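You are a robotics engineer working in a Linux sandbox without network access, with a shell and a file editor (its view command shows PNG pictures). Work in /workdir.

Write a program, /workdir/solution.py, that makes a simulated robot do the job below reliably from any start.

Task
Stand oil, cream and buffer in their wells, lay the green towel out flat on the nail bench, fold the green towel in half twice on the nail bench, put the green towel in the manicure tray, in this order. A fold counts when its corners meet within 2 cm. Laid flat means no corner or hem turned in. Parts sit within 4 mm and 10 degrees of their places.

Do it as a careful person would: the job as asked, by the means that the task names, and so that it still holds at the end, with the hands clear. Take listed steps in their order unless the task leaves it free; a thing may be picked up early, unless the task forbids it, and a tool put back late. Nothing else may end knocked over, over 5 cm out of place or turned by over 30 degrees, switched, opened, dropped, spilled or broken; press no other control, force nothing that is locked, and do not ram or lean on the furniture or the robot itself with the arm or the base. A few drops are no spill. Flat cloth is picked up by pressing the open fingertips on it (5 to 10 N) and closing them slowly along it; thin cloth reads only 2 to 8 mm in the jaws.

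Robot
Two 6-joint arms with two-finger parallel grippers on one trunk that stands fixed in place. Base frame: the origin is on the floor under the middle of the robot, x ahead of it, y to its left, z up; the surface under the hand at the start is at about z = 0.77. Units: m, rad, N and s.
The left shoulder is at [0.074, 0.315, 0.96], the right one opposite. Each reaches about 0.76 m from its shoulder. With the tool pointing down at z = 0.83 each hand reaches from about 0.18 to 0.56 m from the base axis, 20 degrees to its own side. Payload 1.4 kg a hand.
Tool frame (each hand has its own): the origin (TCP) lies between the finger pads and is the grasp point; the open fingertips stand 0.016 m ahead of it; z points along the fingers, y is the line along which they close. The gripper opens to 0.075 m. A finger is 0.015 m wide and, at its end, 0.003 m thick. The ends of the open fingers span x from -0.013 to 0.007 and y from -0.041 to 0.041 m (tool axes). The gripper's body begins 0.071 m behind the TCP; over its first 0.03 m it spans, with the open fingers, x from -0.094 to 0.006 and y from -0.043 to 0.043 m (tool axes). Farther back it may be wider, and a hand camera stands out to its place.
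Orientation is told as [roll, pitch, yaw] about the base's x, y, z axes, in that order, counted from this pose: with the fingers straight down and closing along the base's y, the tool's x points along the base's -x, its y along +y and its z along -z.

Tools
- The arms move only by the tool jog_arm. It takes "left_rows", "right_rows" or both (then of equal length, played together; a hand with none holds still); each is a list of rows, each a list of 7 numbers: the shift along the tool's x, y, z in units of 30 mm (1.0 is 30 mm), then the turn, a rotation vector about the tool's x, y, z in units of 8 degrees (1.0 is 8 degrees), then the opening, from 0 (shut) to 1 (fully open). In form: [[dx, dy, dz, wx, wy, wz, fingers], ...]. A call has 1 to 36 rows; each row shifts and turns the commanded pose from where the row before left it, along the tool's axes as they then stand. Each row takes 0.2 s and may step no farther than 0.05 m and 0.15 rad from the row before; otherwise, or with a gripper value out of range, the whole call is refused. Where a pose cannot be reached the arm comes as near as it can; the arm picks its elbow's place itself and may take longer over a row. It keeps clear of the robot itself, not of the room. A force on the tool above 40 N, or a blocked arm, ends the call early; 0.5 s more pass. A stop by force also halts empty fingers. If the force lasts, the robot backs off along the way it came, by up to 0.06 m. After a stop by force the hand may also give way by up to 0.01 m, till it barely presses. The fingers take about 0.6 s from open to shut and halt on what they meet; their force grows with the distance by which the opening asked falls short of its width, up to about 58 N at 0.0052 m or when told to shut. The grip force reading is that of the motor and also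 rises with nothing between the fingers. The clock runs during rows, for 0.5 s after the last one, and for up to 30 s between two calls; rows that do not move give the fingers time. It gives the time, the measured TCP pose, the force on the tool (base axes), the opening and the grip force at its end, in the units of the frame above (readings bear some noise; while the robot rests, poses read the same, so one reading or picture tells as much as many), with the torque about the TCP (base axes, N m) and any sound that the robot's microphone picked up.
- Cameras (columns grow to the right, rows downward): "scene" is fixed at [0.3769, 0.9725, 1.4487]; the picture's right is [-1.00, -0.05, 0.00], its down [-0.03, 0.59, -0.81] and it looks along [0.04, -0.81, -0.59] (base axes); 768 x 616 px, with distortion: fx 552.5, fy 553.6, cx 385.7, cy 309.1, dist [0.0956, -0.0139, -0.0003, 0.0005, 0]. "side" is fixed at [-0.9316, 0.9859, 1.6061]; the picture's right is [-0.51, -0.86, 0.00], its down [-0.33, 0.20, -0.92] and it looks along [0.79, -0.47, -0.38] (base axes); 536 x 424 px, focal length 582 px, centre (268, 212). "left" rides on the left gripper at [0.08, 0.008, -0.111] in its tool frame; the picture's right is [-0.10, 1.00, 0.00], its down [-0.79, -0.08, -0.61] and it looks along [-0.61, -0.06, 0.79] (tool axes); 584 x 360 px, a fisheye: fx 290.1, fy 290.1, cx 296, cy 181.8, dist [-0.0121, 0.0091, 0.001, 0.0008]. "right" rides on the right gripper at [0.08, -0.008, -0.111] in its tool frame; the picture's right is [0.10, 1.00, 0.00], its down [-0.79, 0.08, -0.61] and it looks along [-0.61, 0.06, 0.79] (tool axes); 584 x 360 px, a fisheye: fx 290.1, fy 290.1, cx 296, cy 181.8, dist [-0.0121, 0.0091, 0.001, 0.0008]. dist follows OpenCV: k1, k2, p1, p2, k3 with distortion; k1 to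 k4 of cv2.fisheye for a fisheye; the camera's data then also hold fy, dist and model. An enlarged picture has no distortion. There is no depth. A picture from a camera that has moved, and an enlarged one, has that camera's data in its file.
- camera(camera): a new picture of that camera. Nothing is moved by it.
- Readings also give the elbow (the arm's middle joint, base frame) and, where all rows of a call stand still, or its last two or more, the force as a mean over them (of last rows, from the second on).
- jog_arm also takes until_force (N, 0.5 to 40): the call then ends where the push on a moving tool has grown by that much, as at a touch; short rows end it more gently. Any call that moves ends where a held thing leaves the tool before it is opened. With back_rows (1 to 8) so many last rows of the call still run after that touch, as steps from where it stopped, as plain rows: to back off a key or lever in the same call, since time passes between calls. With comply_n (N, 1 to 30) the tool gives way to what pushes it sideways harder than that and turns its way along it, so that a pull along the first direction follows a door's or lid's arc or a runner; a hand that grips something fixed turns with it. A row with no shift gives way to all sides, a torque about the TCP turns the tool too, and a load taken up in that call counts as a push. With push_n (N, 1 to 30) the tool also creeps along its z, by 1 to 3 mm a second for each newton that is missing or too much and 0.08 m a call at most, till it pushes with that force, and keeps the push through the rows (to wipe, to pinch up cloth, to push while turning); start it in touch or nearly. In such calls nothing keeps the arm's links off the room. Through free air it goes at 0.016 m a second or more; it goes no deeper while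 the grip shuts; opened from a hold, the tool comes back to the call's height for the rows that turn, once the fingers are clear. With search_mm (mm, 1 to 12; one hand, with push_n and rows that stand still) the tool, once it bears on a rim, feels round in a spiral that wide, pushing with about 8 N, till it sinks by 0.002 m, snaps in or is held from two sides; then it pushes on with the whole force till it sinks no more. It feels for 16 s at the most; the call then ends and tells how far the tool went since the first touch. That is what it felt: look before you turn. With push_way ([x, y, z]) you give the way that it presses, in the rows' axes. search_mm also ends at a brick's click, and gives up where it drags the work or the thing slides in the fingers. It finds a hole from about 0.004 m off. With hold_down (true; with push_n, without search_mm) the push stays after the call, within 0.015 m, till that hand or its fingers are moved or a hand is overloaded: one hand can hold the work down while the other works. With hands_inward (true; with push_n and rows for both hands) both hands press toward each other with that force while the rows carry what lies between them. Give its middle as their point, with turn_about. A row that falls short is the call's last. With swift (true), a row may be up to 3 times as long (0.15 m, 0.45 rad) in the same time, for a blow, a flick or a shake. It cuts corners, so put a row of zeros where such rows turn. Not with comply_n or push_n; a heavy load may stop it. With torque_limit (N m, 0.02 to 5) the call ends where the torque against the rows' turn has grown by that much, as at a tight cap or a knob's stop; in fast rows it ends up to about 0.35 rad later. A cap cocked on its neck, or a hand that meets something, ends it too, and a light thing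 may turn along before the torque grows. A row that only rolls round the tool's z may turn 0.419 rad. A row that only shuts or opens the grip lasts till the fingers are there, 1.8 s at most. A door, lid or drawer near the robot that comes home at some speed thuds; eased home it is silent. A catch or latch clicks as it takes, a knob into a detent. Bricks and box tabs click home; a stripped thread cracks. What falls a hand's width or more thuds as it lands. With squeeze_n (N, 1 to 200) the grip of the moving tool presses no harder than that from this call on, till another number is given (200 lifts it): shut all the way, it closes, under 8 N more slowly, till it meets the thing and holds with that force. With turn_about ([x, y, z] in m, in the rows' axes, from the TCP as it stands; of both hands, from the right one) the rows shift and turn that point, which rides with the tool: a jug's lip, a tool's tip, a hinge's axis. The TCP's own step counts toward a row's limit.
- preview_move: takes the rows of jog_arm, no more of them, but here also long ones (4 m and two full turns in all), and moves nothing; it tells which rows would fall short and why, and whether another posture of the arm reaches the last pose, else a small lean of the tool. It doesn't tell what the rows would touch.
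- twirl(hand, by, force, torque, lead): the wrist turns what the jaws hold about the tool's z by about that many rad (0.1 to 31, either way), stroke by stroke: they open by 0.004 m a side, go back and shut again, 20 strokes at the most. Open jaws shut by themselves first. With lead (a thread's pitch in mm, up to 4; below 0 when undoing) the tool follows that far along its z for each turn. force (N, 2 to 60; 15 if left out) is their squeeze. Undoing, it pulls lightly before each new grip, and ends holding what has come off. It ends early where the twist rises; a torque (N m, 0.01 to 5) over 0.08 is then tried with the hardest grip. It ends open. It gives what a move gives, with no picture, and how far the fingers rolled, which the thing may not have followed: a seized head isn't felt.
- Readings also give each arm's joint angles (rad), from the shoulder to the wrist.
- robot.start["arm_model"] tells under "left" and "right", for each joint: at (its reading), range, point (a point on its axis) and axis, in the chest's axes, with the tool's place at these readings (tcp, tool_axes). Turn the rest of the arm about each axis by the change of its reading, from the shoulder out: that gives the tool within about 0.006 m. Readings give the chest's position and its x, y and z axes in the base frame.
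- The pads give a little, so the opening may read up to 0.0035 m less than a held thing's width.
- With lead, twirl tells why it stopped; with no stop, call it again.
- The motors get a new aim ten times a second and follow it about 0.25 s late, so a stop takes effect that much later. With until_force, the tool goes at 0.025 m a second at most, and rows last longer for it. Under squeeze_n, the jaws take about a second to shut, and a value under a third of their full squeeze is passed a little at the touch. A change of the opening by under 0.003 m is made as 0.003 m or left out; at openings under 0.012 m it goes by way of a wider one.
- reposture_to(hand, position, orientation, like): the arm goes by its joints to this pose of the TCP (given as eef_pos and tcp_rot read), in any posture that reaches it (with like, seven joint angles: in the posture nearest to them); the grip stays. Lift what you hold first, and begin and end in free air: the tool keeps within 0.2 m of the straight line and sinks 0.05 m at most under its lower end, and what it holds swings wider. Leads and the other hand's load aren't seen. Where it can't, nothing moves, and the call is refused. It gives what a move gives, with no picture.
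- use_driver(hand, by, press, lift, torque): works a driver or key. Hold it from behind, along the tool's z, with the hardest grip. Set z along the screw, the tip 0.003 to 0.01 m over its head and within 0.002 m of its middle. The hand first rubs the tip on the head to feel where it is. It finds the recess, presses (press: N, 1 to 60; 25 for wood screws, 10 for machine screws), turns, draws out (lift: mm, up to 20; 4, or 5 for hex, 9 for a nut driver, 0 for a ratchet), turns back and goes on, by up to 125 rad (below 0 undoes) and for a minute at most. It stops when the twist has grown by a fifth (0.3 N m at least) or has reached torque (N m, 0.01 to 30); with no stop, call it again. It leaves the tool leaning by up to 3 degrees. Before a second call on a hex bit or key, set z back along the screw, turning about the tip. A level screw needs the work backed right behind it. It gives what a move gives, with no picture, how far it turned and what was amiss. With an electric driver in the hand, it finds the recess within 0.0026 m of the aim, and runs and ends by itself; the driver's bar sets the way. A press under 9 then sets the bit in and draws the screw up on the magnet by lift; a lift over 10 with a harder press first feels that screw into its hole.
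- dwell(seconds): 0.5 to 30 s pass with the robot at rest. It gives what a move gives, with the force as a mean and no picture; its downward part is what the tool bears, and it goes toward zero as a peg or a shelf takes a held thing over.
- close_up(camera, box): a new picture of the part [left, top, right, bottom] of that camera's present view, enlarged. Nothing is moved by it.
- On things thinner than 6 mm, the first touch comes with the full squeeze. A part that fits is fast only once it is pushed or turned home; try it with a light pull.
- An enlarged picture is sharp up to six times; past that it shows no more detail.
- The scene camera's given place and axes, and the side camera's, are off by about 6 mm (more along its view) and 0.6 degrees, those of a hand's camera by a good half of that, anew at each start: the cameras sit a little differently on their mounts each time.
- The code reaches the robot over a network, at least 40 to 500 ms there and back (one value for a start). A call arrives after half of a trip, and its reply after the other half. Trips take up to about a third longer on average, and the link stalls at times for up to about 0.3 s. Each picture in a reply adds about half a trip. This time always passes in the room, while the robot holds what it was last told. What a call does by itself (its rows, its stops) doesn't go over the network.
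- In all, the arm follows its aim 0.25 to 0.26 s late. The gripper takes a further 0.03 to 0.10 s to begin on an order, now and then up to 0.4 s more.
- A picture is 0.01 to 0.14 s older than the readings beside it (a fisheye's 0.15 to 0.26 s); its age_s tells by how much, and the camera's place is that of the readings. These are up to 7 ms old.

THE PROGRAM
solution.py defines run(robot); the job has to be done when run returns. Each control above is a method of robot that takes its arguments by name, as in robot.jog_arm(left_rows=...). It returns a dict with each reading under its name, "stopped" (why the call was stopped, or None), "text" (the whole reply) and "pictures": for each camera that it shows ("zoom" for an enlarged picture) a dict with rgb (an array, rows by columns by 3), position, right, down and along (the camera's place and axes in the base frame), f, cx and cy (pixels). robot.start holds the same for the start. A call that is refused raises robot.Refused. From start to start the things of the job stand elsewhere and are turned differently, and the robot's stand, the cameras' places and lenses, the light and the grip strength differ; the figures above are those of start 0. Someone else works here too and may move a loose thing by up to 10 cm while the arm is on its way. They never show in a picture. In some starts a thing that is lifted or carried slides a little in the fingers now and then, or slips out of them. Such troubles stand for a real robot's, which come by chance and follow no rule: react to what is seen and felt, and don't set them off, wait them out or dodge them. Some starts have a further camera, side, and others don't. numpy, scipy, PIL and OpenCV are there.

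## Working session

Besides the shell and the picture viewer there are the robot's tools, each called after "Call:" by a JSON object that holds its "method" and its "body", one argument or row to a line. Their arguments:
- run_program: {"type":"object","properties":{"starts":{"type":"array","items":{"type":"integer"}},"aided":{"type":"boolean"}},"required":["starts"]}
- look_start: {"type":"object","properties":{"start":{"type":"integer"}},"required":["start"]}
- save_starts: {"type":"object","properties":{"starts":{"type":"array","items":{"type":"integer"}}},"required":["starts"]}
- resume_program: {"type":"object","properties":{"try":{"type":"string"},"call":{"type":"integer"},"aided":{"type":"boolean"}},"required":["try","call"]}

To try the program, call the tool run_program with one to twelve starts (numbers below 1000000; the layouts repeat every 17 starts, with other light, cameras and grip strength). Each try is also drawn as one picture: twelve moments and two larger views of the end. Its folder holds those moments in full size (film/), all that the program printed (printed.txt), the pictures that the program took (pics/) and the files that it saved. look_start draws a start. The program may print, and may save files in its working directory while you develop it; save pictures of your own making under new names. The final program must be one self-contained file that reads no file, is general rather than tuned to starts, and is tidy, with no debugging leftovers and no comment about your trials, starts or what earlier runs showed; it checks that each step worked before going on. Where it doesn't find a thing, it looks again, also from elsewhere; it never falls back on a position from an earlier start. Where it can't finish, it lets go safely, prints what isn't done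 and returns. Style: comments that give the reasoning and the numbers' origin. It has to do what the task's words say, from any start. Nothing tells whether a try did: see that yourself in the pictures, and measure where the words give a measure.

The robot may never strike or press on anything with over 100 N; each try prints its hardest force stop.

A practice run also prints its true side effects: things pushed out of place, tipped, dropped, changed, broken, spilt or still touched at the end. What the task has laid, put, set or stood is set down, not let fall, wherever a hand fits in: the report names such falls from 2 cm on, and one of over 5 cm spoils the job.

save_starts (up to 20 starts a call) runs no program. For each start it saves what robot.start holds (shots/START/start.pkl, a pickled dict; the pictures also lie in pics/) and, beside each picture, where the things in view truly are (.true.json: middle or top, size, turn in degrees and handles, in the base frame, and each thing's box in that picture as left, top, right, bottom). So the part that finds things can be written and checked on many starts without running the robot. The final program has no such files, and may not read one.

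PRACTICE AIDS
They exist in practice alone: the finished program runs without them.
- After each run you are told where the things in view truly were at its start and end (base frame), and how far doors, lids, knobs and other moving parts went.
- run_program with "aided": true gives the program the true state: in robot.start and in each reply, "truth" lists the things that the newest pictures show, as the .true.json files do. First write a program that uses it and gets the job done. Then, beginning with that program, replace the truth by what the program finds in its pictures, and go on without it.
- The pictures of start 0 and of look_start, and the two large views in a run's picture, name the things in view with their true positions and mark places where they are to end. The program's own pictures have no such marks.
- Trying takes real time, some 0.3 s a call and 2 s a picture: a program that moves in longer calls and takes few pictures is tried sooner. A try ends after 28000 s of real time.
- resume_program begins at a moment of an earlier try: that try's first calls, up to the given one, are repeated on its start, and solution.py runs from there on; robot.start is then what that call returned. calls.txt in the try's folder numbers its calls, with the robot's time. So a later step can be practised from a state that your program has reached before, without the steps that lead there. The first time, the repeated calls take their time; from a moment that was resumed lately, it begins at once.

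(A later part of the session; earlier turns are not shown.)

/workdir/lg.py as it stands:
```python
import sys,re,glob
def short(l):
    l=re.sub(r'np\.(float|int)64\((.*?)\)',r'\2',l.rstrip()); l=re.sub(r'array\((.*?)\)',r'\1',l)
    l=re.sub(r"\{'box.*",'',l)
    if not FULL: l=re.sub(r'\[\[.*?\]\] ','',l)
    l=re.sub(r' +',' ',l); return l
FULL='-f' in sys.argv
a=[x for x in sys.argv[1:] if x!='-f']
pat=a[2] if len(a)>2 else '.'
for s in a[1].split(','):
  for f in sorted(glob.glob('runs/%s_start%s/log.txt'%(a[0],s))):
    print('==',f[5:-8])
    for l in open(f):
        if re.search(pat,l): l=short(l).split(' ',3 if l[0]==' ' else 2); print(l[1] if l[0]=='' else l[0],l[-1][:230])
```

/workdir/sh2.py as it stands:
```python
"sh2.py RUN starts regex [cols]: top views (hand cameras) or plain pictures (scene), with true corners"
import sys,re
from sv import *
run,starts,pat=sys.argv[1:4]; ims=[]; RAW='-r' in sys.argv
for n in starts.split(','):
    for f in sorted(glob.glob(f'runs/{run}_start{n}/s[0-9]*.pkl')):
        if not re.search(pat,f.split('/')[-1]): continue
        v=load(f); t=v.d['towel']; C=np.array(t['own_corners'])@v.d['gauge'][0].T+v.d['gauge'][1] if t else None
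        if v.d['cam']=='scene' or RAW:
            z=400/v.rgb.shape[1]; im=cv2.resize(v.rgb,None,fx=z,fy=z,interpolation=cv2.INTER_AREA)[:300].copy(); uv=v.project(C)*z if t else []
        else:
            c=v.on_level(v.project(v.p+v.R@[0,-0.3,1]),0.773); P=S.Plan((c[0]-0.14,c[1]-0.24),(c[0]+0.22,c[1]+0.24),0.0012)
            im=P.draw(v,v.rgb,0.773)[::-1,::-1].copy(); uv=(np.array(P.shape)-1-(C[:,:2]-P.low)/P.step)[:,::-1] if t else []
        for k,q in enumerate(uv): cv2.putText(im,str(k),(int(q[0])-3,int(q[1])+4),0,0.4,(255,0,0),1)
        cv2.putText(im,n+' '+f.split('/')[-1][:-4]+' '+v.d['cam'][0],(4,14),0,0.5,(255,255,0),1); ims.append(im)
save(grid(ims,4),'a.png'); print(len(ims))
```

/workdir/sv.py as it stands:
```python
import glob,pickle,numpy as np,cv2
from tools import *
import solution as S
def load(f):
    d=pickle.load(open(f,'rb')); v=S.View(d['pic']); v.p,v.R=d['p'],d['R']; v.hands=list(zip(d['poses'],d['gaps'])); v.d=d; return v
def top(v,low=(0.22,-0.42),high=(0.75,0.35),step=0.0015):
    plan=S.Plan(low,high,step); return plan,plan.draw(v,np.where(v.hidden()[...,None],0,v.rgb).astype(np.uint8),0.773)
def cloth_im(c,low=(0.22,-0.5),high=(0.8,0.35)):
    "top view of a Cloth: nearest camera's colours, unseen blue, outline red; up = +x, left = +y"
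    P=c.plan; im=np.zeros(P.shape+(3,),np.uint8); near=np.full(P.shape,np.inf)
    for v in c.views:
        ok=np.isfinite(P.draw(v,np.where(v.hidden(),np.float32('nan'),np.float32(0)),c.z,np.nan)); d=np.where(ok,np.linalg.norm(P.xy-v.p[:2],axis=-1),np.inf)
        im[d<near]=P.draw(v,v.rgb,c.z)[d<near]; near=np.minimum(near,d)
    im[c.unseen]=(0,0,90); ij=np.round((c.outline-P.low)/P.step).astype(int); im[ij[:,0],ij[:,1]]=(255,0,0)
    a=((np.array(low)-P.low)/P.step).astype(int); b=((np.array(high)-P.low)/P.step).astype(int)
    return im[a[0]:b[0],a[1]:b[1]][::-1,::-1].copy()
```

```bash
cd /workdir; python3 lg.py 018 8,10,12,15 'took|length|laid|hangs|apex|TROU|stopped|LOST|inspect|near hem|down' -f | cut -c1-170
```

```text
== 018_start8
43.6 #19 near hem 92.7 [np.False_, np.True_]
61.0 #29 took [('right', 6.7)] [[474, -304, 3], [325, -347, 3], [342, -350, 68], [519, -476, 31]] open 0.22 top 0.854
95.0 #42 took [('right', 4.1)] [[460, -161, 46], [313, -345, 4], [443, -500, 3], [490, -169, 5]] open 0.36 top 0.826
110.2 #46 length 420.1
125.6 #55 took [('left', 4.3)] [[323, -283, 3], [371, -24, 13], [512, -96, 3], [479, -338, 39]] open 0.43 top 0.820
129.4 #56 hangs 375.1 [[197, -197, 125], [259, 131, 259], [343, 80, 77], [324, -204, 299]] open 0.33 top 1.074
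133.3 #57 laid out [[396, -198, 3], [553, 132, 19], [394, 76, 3], [623, -208, 30]] open 0.54 top 0.826
139.4 #62 apex [ 92.7 135.6] [ 89.7 133.4] [ 175.7 -317.4]
153.8 #71 took [('left', 4.1)] [[397, -196, 3], [565, 170, 17], [421, 31, 10], [625, -210, 29]] open 0.52 top 0.823
158.1 #72 hangs 287.1 [[189, -121, 176], [350, 123, 129], [265, 88, 291], [322, -169, 332]] open 0.26 top 1.112
163.0 #73 laid out [[448, -117, 4], [453, 137, 3], [593, 88, 12], [654, -178, 39]] open 0.37 top 0.822
173.8 #78 inspect [355.3 208.7] short 79.5 area 0.331 [[448, -117, 4], [454, 137, 3], [610, 126, 8], [659, -190, 7]] open 0.39 top 0.811
173.8 #78 checkpoint laid0
173.8 #78 near hem 286.5 [np.False_, np.False_]
195.8 #89 took [('right', 4.1)] [[450, -135, 24], [455, 138, 3], [601, 125, 5], [654, -193, 24]] open 0.36 top 0.820
223.3 #102 took [('right', 7.7)] [[343, -431, 3], [406, -63, 27], [439, -77, 30], [422, -260, 2]] open 0.41 top 0.820
238.6 #106 length 359.7
263.2 #119 took [('right', 7.0)] [[371, -71, 3], [408, -473, 8], [442, -393, 13], [514, -92, 61]] open 0.43 top 0.833
277.9 #123 length 391.6
295.2 #133 took [('left', 4.8)] [[293, -273, 3], [501, -59, 23], [386, -51, 3], [436, -382, 48]] open 0.43 top 0.829
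299.1 #134 hangs 346.6 [[165, -54, 169], [237, 141, 262], [174, 54, 71], [278, -232, 307]] open 0.34 top 1.077
303.3 #135 laid out [[428, -47, 14], [528, 146, 16], [340, 64, 3], [584, -232, 71]] open 0.49 top 0.842
316.6 #141 apex [ 37.2 125.9] [ 70.2 137.9] [ 215.7 -314. ]
328.9 #148 took [('left', 4.1)] [[463, -37, 15], [623, 188, 5], [406, 42, 10], [603, -234, 45]] open 0.49 top 0.815
333.2 #149 hangs 288.4 [[315, -249, 73], [300, 144, 107], [265, 84, 285], [274, -204, 343]] open 0.22 top 1.113
337.7 #150 laid out [[369, -235, 3], [441, 172, 5], [590, 86, 8], [602, -205, 55]] open 0.72 top 0.825
343.9 #155 inspect [406.4 249. ] short 36.1 area 0.696 [[369, -234, 3], [442, 172, 5], [611, 133, 5], [546, -253, 9]] open 0.75 top 0.799
343.9 #155 checkpoint laid1
343.9 #155 TROUBLE the towel does not lie flat ['run']
== 018_start10
4.4 #2 near hem 91.9 [np.False_, np.True_]
23.0 #13 took [('right', 7.3)] [[577, -266, 3], [407, -317, 3], [432, -337, 52], [619, -391, 54]] open 0.20 top 0.857
53.3 #28 took [('right', 8.9)] [[471, -159, 18], [441, -299, 6], [475, -457, 3], [557, -295, 3]] open 0.34 top 0.826
68.8 #32 length 380.9
89.3 #42 took [('left', 4.0)] [[443, -408, 49], [588, -96, 58], [591, -53, 4], [577, -412, 3]] open 0.44 top 0.829
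93.6 #43 hangs 335.9 [[288, -227, 264], [385, 103, 282], [417, 100, 85], [484, -264, 183]] open 0.29 top 1.061
97.5 #44 laid out [[582, -259, 35], [670, 113, 47], [445, 62, 3], [631, -218, 3]] open 0.58 top 0.820
105.6 #50 apex [ 42.9 139.1] [ 66.9 133.9] [ 223.8 -303.2]
116.9 #55 stopped: stopped in row 12 (left hand): the held thing left the tool; the commanded pose is now the measured one
123.8 #57 took [('left', 4.6)] [[612, -264, 31], [713, 123, 25], [512, 16, 13], [658, -219, 3]] open 0.55 top 0.815
128.0 #58 hangs 287.2 [[285, -209, 294], [434, 61, 73], [347, 66, 283], [438, -233, 185]] open 0.26 top 1.097
132.4 #59 laid out [[606, -229, 37], [480, 68, 3], [678, 70, 8], [688, -208, 2]] open 0.39 top 0.823
139.0 #64 inspect [340.5 253.3] short 79.1 area 0.409 [[606, -232, 13], [483, 68, 3], [701, 114, 21], [688, -205, 2]] open 0.41 top 0.822
139.0 #64 checkpoint laid0
139.0 #64 near hem 323.8 [np.True_, np.True_]
162.0 #75 took [('right', 6.1)] [[619, -192, 4], [483, 54, 3], [686, 109, 9], [696, -191, 2]] open 0.40 top 0.824
192.1 #89 took [('right', 4.5)] [[515, -485, 3], [537, -130, 34], [463, -136, 3], [476, -359, 3]] open 0.39 top 0.827
207.5 #93 length 412.9
208.9 #94 LOST the left hand finds no pinch there
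229.4 #100 near hem 270.7 [np.False_, np.False_]
253.2 #110 took [('right', 7.9)] [[437, -14, 27], [523, -220, 27], [488, -118, 8], [698, -28, 7]] open 0.34 top 0.838
286.0 #123 took [('right', 7.6)] [[488, -230, 4], [522, -428, 2], [508, -353, 3], [539, -153, 3]] open 0.33 top 0.824
301.2 #127 length 385.3
302.7 #128 LOST the left hand finds no pinch there
318.6 #134 near hem 302.0 [np.True_, np.True_]
340.4 #145 took [('right', 4.3)] [[457, -188, 17], [611, 40, 3], [458, -12, 3], [527, -297, 34]] open 0.39 top 0.819
375.7 #160 took [('right', 8.3)] [[482, -459, 3], [544, -82, 48], [562, -90, 16], [487, -416, 3]] open 0.32 top 0.832
390.4 #164 length 368.2
420.5 #177 took [('right', 5.1)] [[513, -117, 3], [458, -459, 9], [443, -430, 14], [549, -78, 22]] open 0.42 top 0.822
435.8 #181 length 406.7
440.0 #184 LOST the left hand finds no pinch there
462.2 #190 TROUBLE the towel does not lie flat ['run']
== 018_start12
5.1 #2 near hem 95.0 [np.False_, np.True_]
28.4 #13 took [('right', 6.2)] [[513, -242, 3], [363, -261, 3], [396, -267, 71], [583, -408, 21]] open 0.23 top 0.842
70.1 #28 took [('right', 8.4)] [[423, -69, 29], [397, -238, 8], [446, -389, 3], [521, -154, 3]] open 0.38 top 0.836
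85.7 #32 length 407.8
105.5 #41 took [('left', 4.8)] [[456, -299, 16], [473, -18, 3], [503, 29, 22], [445, -204, 38]] open 0.34 top 0.830
109.4 #42 hangs 362.8 [[311, -138, 262], [284, 136, 43], [323, 225, 266], [277, -32, 238]] open 0.27 top 1.078
113.5 #43 laid out [[606, -140, 12], [383, 117, 6], [616, 222, 18], [578, -38, 14]] open 0.57 top 0.832
121.8 #49 apex [33.8 90.2] [71.3 71.4] [ 237. -251.6]
137.9 #58 took [('left', 4.2)] [[654, -142, 22], [449, 75, 10], [649, 251, 3], [620, -35, 9]] open 0.55 top 0.847
142.1 #59 hangs 288.8 [[311, -104, 289], [307, 187, 291], [380, 215, 106], [352, 8, 235]] open 0.28 top 1.108
146.5 #60 laid out [[643, -107, 13], [635, 188, 22], [464, 199, 4], [658, -2, 3]] open 0.51 top 0.834
158.1 #65 inspect [386. 232.5] short 91.7 area 0.490 [[685, -134, 45], [638, 223, 8], [464, 197, 5], [662, 0, 3]] open 0.56 top 0.815
158.1 #65 checkpoint laid0
158.1 #65 near hem 248.1 [np.True_, np.False_]
163.0 #66 LOST the right hand finds no pinch there
167.1 #68 near hem 241.2 [np.True_, np.False_]
188.2 #77 took [('right', 2.5)] [[684, -133, 44], [640, 225, 8], [514, 173, 36], [662, 0, 3]] open 0.52 top 0.819
202.2 #81 length 469.8
219.4 #91 took [('left', 4.2)] [[608, 59, 34], [534, -87, 20], [452, -308, 34], [362, 36, 3]] open 0.48 top 0.838
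223.3 #92 hangs 424.8 [[310, 219, 258], [325, 78, 217], [302, -141, 279], [200, 164, 77]] open 0.33 top 1.068
227.3 #93 laid out [[599, 216, 3], [543, 75, 19], [595, -141, 30], [351, 148, 3]] open 0.44 top 0.812
235.9 #99 apex [ 2.3 119.4] [ 51.8 102.9] [ 271.6 -283.8]
250.0 #106 took [('left', 4.2)] [[646, 257, 3], [602, 69, 19], [658, -143, 28], [432, 106, 13]] open 0.45 top 0.813
254.6 #107 hangs 285.4 [[442, 234, 145], [394, -119, 55], [300, -105, 302], [305, 189, 294]] open 0.30 top 1.103
259.1 #108 laid out [[485, 257, 3], [384, -121, 3], [630, -105, 29], [631, 187, 14]] open 0.71 top 0.818
265.4 #113 inspect [396.7 281. ] short 71.9 area 0.780 [[488, 257, 3], [378, -121, 3], [643, -113, 3], [648, 213, 9]] open 0.76 top 0.809
265.4 #113 checkpoint laid2
265.4 #113 near hem 392.0 [np.False_, np.True_]
283.3 #123 took [('left', 3.9), ('right', 4.2)] [[474, 247, 25], [391, -75, 12], [635, -138, 3], [635, 222, 9]] open 0.71 top 0.813
288.9 #124 hangs [[679, 186, 267], [707, -125, 288], [713, -160, 116], [708, 225, 110]] open 0.19 top 1.105
294.1 #125 down [[383.7, 178.9, 772.1], [ 379.5, -124.2, 769.9]] [[359, 194, 3], [377, -138, 3], [632, -164, 3], [630, 248, 3]] open 0.91 top 0.789
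299.1 #130 inspect [425.7 272.6] short 11.8 area 0.980 [[359, 233, 3], [368, -171, 3], [632, -164, 3], [631, 248, 3]] open 0.98 top 0.780
299.1 #130 checkpoint laid3
299.1 #130 near hem 408.1 [np.True_, np.True_]
316.6 #141 took [('left', 4.2), ('right', 4.2)] [[358, 194, 10], [367, -128, 9], [632, -165, 3], [627, 249, 3]] open 0.94 top 0.812
320.4 #142 hangs 290.6 [[306, 187, 290], [317, -118, 290], [391, -170, 106], [376, 228, 105]] open 0.29 top 1.101
324.9 #143 laid out [[637, 181, 15], [644, -117, 15], [476, -178, 11], [472, 232, 12]] open 0.73 top 0.826
331.3 #148 inspect [406.6 245.7] short 35.3 area 0.704 [[640, 211, 9], [645, -163, 8], [476, -179, 11], [472, 232, 12]] open 0.74 top 0.797
331.3 #148 checkpoint laid4
331.3 #148 TROUBLE the towel does not lie flat ['run']
== 018_start15
3.7 #2 near hem 109.7 [np.True_, np.False_]
29.7 #13 took [('right', 8.3)] [[373, -259, 3], [219, -291, -25], [262, -338, 64], [486, -414, 22]] open 0.28 top 0.837
65.7 #26 took [('right', 4.1)] [[368, -320, 3], [246, -355, 9], [293, -487, 3], [410, -308, 19]] open 0.28 top 0.832
82.8 #30 length 419.9
100.7 #39 took [('left', 4.4)] [[271, -300, 3], [524, -90, 44], [331, -102, 3], [356, -438, 7]] open 0.53 top 0.827
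105.0 #40 hangs 374.9 [[167, -247, 58], [216, 102, 260], [111, 14, 135], [213, -287, 264]] open 0.32 top 1.063
109.3 #41 laid out [[300, -244, 3], [503, 107, 25], [346, 15, 3], [510, -289, 11]] open 0.57 top 0.810
116.8 #46 apex [ 49.1 -117.7] [ 44.6 -113.2] [213.3 299.9]
131.3 #53 took [('right', 3.9)] [[328, -206, 16], [504, 106, 19], [349, 10, 3], [510, -336, 35]] open 0.55 top 0.817
136.1 #54 hangs 288.7 [[216, -276, 291], [210, 59, 288], [163, -92, 179], [274, -308, 97]] open 0.27 top 1.103
141.4 #55 laid out [[533, -273, 7], [539, 69, 22], [419, -79, 3], [343, -283, 3]] open 0.40 top 0.815
153.0 #60 inspect [362.8 248.1] short 104.1 area 0.374 [[556, -303, 8], [539, 70, 7], [419, -78, 3], [343, -282, 3]] open 0.42 top 0.815
153.0 #60 checkpoint laid0
153.0 #60 near hem 395.5 [np.True_, np.True_]
177.9 #70 took [('right', 3.9)] [[551, -309, 21], [531, 66, 7], [416, -85, 3], [370, -293, 3]] open 0.39 top 0.815
209.2 #83 took [('right', 4.4)] [[453, -468, 3], [341, -140, 20], [429, -148, 14], [316, -453, 9]] open 0.45 top 0.815
225.2 #87 length 407.7
244.1 #97 took [('left', 4.4)] [[437, -262, 3], [367, -445, 7], [235, -352, -46], [394, -89, 5]] open 0.43 top 0.815
248.2 #98 hangs 362.7 [[261, -1, 95], [220, -295, 265], [164, -243, 67], [172, 70, 243]] open 0.35 top 1.063
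252.4 #99 laid out [[376, -1, 4], [519, -298, 17], [293, -251, 4], [461, 76, 15]] open 0.57 top 0.817
266.7 #105 apex [ 43.1 -123.7] [ 62.6 -120. ] [226.5 299.8]
281.4 #112 took [('right', 3.9)] [[408, 3, 4], [559, -342, 33], [343, -213, 15], [491, 71, 9]] open 0.57 top 0.817
286.6 #113 hangs 285.3 [[220, 69, 143], [264, -308, 102], [212, -278, 290], [177, 23, 258]] open 0.25 top 1.102
292.1 #114 laid out [[417, 94, 5], [356, -311, 6], [535, -269, 7], [498, 41, 8]] open 0.65 top 0.809
299.1 #119 inspect [398.4 255.3] short 54.3 area 0.637 [[418, 94, 5], [356, -311, 6], [569, -309, 11], [503, 48, 8]] open 0.67 top 0.810
299.1 #119 checkpoint laid1
299.1 #119 near hem 401.8 [np.True_, np.True_]
320.6 #127 took [('right', 4.4)] [[417, 94, 5], [390, -280, 20], [562, -312, 14], [503, 48, 8]] open 0.64 top 0.817
338.7 #131 length 432.2
352.5 #137 stopped: stopped in row 12 (left hand): the held thing left the tool; the commanded pose is now the measured one
359.9 #139 took [('left', 4.8)] [[232, -132, 6], [367, -461, 3], [273, -301, 10], [431, -96, 26]] open 0.58 top 0.821
364.0 #140 hangs 387.2 [[184, -48, 49], [218, -313, 264], [121, -186, 161], [204, 63, 256]] open 0.41 top 1.065
368.3 #141 laid out [[258, -28, 5], [510, -309, 8], [356, -191, 13], [494, 68, 16]] open 0.61 top 0.809
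375.8 #146 apex [ 80.6 135. ] [ 8.6 90. ] [ 245. -268.3]
401.7 #154 took [('left', 5.5)] [[284, -65, 11], [510, -307, 8], [358, -191, 12], [489, 106, 9]] open 0.61 top 0.810
409.4 #155 hangs 283.1 [[224, 1, 306], [218, -279, 298], [322, -310, 124], [166, 49, 59]] open 0.20 top 1.100
414.8 #156 laid out [[560, 1, 29], [538, -267, 8], [376, -345, 5], [299, 57, 7]] open 0.73 top 0.821
421.8 #161 inspect [407.7 284.7] short 52.9 area 0.781 [[566, 81, 3], [548, -267, 8], [377, -345, 5], [298, 57, 6]] open 0.82 top 0.809
421.8 #161 checkpoint laid2
421.8 #161 TROUBLE the towel does not lie flat ['run']
```

```bash
cd /workdir; ls runs/018_start12 runs/018_start12/film | head -70 | tr '\n' ' '; python3 sh2.py 018 12 'survey|take_long'
```

```text
runs/018_start12: calls.txt ck_laid0.pkl ck_laid2.pkl ck_laid3.pkl ck_laid4.pkl film film.png log.txt pics printed.txt s001_overview.pkl s002_survey.pkl s003_grab.pkl s004_survey.pkl s005_pinch.pkl s006_survey.pkl s007_pinch.pkl s008_take_long_hem.pkl s009_survey.pkl s010_pinch.pkl s011_survey.pkl s012_survey.pkl s013_overview.pkl s014_pinch.pkl s015_survey.pkl s016_pinch.pkl s017_take_long_hem.pkl s018_survey.pkl s019_pinch.pkl s020_survey.pkl s021_survey.pkl s022_pinch.pkl s023_pinch.pkl s024_survey.pkl s025_survey.pkl s026_pinch.pkl s027_pinch.pkl s028_survey.pkl s029_survey.pkl solution.py  runs/018_start12/film: 00_0s.png 01_18s.png 02_51s.png 03_70s.png 04_92s.png 05_113s.png 06_135s.png 07_167s.png 08_202s.png 09_239s.png 10_289s.png 11_332s.png 16
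```

View /workdir/v/a.png

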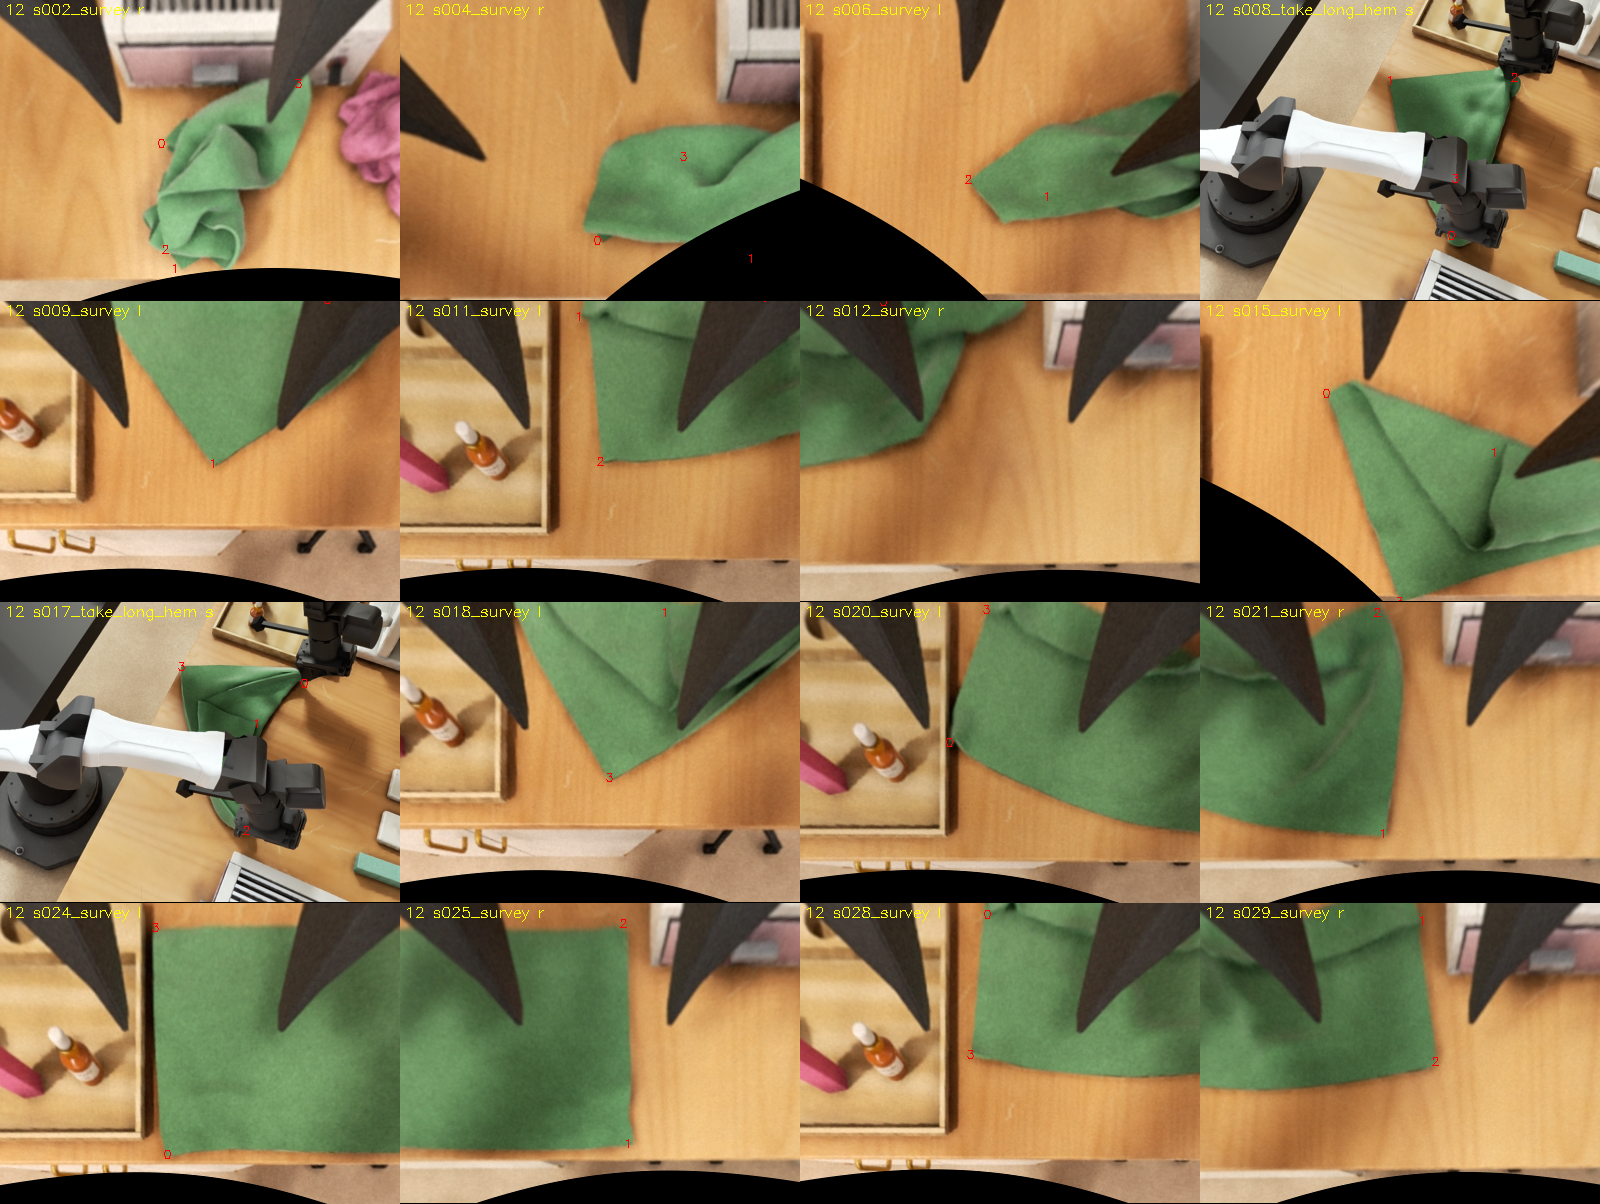

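View /workdir/runs/018_start12/film.png

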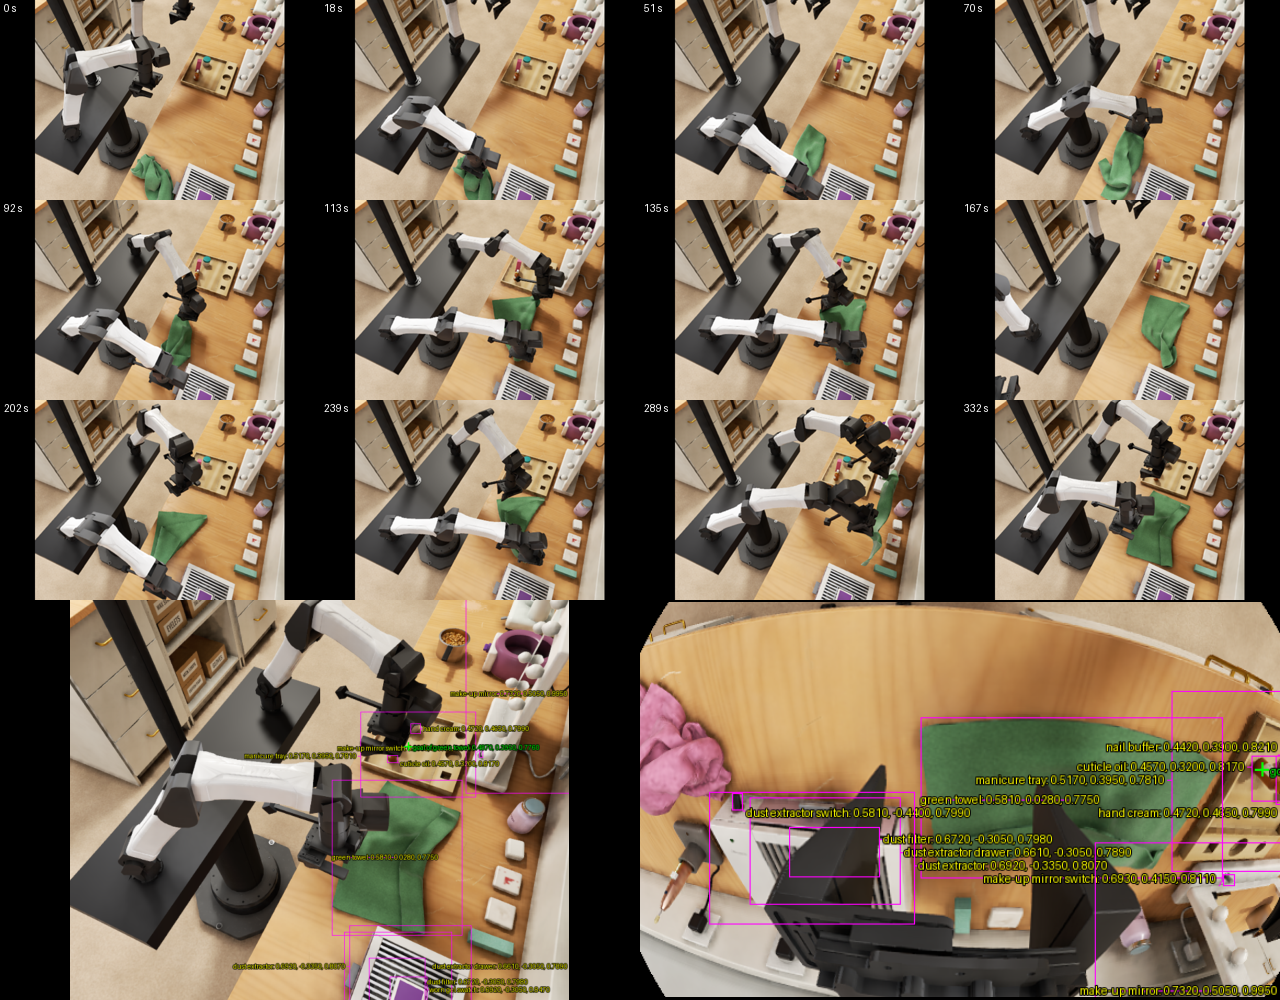

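```bash
cd /workdir; python3 lg.py 018 0,1,10 'hung|dragged|corner (l|r)' -f | cut -c1-150; python3 sh2.py 018 0,1 'survey|take_long'
```

```text
== 018_start0
25.9 #13 hung 0.14 10.7 [[455, 200, 441], [407, 124, 330], [500, 210, 387], [392, 237, 355]] open 0.15 top 1.302
30.4 #14 dragged [[446, -229, 3], [333, -240, 3], [413, -246, 8], [404, -140, 3]] open 0.23 top 0.837
40.0 #20 corner right [ 408. -147.] true off 11.1 pinch off [ 0. -33.] taken [ -1.4 -57. ]
56.5 #27 hung 0.14 4.0 [[390, 187, 277], [459, 125, 49], [411, 248, 137], [409, 208, 480]] open 0.12 top 1.278
60.9 #28 dragged [[320, -150, 3], [466, 103, 6], [356, 36, 6], [407, -279, 31]] open 0.53 top 0.810
69.5 #33 corner left [476.3 102. ] true off 10.1 pinch off [ 0. -33.] taken [ -1.4 -57. ]
103.7 #49 corner right [ 352.5 -130.5] true off 3.7 pinch off [20. 24.] taken [31.9 44.8]
155.9 #74 hung 0.14 3.7 [[455, 159, 432], [406, 268, 168], [455, 196, 150], [450, 122, 406]] open 0.11 top 1.283
160.2 #75 dragged [[485, -310, 5], [430, 64, 3], [432, -12, 3], [359, -375, 3]] open 0.54 top 0.819
169.1 #81 corner right [425.3 57. ] true off 8.4 pinch off [ -3. -33.] taken [ -4.4 -57. ]
188.5 #90 hung 0.14 4.0 [[406, 280, 164], [423, 204, 489], [373, 192, 239], [480, 123, 49]] open 0.15 top 1.281
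193.0 #91 dragged [[352, 22, 8], [417, -299, 23], [299, -163, 3], [460, 77, 3]] open 0.53 top 0.807
201.8 #96 corner left [469.5 76.5] true off 9.8 pinch off [ 0. -33.] taken [ -1.4 -57. ]
232.2 #113 corner right [363. -73.5] true off 4.9 pinch off [24. 21.] taken [38.9 39.8]
295.4 #140 hung 0.14 5.0 [[449, 158, 188], [444, 144, 426], [513, 179, 323], [423, 222, 130]] open 0.11 top 1.284
299.9 #141 dragged [[415, -31, 3], [345, -273, 3], [423, -201, 4], [427, 64, 6]] open 0.37 top 0.814
308.6 #147 corner right [425.3 58.5] true off 5.6 pinch off [ -3. -34.] taken [ -4.4 -58. ]
332.0 #156 hung 0.14 4.5 [[416, 236, 247], [427, 139, 48], [382, 223, 153], [403, 219, 472]] open 0.13 top 1.279
336.3 #157 dragged [[371, -170, 3], [458, 86, 3], [396, -40, 3], [397, -283, 19]] open 0.50 top 0.806
345.0 #162 corner left [468.8 85.5] true off 10.9 pinch off [ 0. -32.] taken [ -1.4 -56. ]
372.7 #177 corner right [ 331.5 -126. ] true off 4.8 pinch off [20. 25.] taken [33. 45.2]
== 018_start1
29.5 #14 hung 0.14 6.2 [[371, 14, 174], [415, -9, 317], [399, -6, 460], [478, 80, 206]] open 0.09 top 1.291
34.1 #15 dragged [[329, -180, 3], [341, -353, 3], [365, -458, 38], [520, -181, 3]] open 0.40 top 0.813
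42.8 #21 corner right [ 380.3 -171. ] true off 52.5 pinch off [ 0. -32.] taken [ -1.4 -56. ]
59.8 #28 hung 0.14 4.2 [[385, 6, 452], [447, 48, 125], [463, -12, 77], [403, 88, 334]] open 0.10 top 1.275
64.3 #29 dragged [[359, -438, 47], [410, -104, 9], [423, -97, 7], [444, -279, 34]] open 0.35 top 0.823
89.9 #38 corner right [422.3 -99. ] true off 2.0 pinch off [ -3. -34.] taken [ -4.4 -58. ]
105.1 #44 hung 0.14 7.6 [[428, 45, 148], [420, 35, 487], [432, -53, 391], [456, 52, 98]] open 0.12 top 1.315
109.9 #45 dragged [[362, -126, 3], [398, -446, 18], [289, -432, 7], [461, -79, 25]] open 0.46 top 0.816
120.0 #50 corner left [486. -85.5] true off 25.6 pinch off [-10. -31.] taken [-17.3 -53. ]
148.7 #64 corner left [376.5 -9.8] true off 5.5 pinch off [ 23. -23.] taken [ 36.9 -42.6]
201.4 #88 hung 0.14 3.9 [[397, 14, 110], [497, 28, 342], [400, 1, 453], [407, 43, 163]] open 0.09 top 1.296
206.0 #89 dragged [[372, -90, 3], [473, -346, 3], [352, -463, 27], [417, -99, 12]] open 0.44 top 0.809
214.7 #95 corner right [374.3 -79.5] true off 10.6 pinch off [ 0. -32.] taken [ -1.4 -56. ]
232.8 #103 hung 0.14 3.9 [[420, 46, 459], [456, 29, 145], [425, 4, 82], [355, 20, 353]] open 0.08 top 1.295
237.3 #104 dragged [[381, -432, 11], [480, -127, 23], [425, -96, 5], [349, -300, 3]] open 0.36 top 0.818
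258.7 #113 corner right [419.3 -97.5] true off 5.9 pinch off [ -1. -32.] taken [ -2.4 -56. ]
280.7 #121 hung 0.14 3.6 [[464, 31, 86], [387, -12, 440], [366, 41, 378], [386, 29, 69]] open 0.12 top 1.289
285.2 #122 dragged [[457, -55, 5], [398, -439, 3], [290, -394, 7], [420, -63, 3]] open 0.47 top 0.813
295.2 #127 corner left [461.3 -60. ] true off 6.1 pinch off [ -4. -33.] taken [ -5.4 -57. ]
332.7 #144 corner left [360. 37.5] true off 5.5 pinch off [ 23. -23.] taken [ 38.1 -41.7]
== 018_start10
29.1 #14 hung 0.14 7.3 [[539, 72, 198], [522, 47, 315], [514, 36, 426], [621, 12, 313]] open 0.11 top 1.318
33.5 #15 dragged [[473, -158, 5], [441, -299, 6], [469, -426, 33], [557, -298, 3]] open 0.30 top 0.849
41.8 #21 corner right [ 495. -148.5] true off 23.6 pinch off [ -2. -33.] taken [ -3.4 -57. ]
58.8 #29 hung 0.14 8.9 [[542, 7, 407], [555, 103, 82], [585, 60, 60], [592, 111, 360]] open 0.12 top 1.261
63.3 #30 dragged [[435, -433, 28], [575, -57, 33], [566, -48, 5], [577, -412, 3]] open 0.45 top 0.822
72.7 #35 corner left [561.8 -55.5] true off 8.2 pinch off [-14. -29.] taken [-25.5 -46.3]
109.1 #52 corner left [474. 58.5] true off 2.8 pinch off [ 22. -23.] taken [ 36.3 -42.3]
167.3 #76 hung 0.14 5.0 [[554, 32, 430], [490, 96, 181], [504, 68, 183], [578, 62, 359]] open 0.10 top 1.269
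171.8 #77 dragged [[499, -454, 4], [529, -108, 14], [455, -151, 12], [476, -360, 3]] open 0.37 top 0.824
180.7 #83 corner right [ 549.8 -108. ] true off 20.7 pinch off [ 0. -32.] taken [ -1.4 -56. ]
197.4 #90 hung 0.14 4.5 [[506, 107, 112], [522, 68, 439], [507, 76, 250], [589, 50, 22]] open 0.14 top 1.253
202.0 #91 dragged [[429, -134, 29], [486, -418, 25], [482, -236, 8], [665, -42, 10]] open 0.47 top 0.817
258.3 #111 hung 0.14 7.3 [[540, 43, 256], [558, 43, 465], [534, 81, 405], [503, 83, 207]] open 0.11 top 1.311
262.8 #112 dragged [[490, -238, 3], [522, -428, 2], [509, -355, 3], [521, -126, 3]] open 0.33 top 0.819
271.8 #118 corner right [ 514.5 -132. ] true off 9.3 pinch off [ 4. -33.] taken [ 8.6 -55.7]
291.1 #124 hung 0.14 7.3 [[565, 168, 364], [609, 30, 82], [468, 144, 185], [529, 99, 462]] open 0.11 top 1.283
295.7 #125 dragged [[425, -333, 3], [611, -57, 5], [469, -126, 3], [509, -410, 23]] open 0.43 top 0.815
345.9 #146 hung 0.14 4.3 [[522, 52, 410], [505, 90, 155], [535, 26, 110], [530, 39, 325]] open 0.12 top 1.277
350.6 #147 dragged [[462, -430, 13], [508, -86, 18], [523, -88, 3], [487, -415, 3]] open 0.33 top 0.810
359.2 #153 corner right [572.3 -84. ] true off 49.5 pinch off [ 0. -33.] taken [ -1.4 -57. ]
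380.4 #161 hung 0.14 7.5 [[563, 68, 100], [483, 71, 427], [493, 91, 413], [576, 106, 67]] open 0.10 top 1.265
384.9 #162 dragged [[503, -132, 3], [498, -376, 55], [502, -358, 35], [545, -46, 3]] open 0.38 top 0.825
405.1 #171 corner right [539.3 -54. ] true off 7.8 pinch off [ 1. -33.] taken [ -0.4 -57. ]
425.6 #178 hung 0.14 5.0 [[592, 91, 281], [579, 43, 45], [569, 88, 128], [535, 77, 465]] open 0.11 top 1.270
430.3 #179 dragged [[512, -215, 10], [594, -29, 8], [566, -98, 9], [511, -415, 17]] open 0.41 top 0.809
39
```

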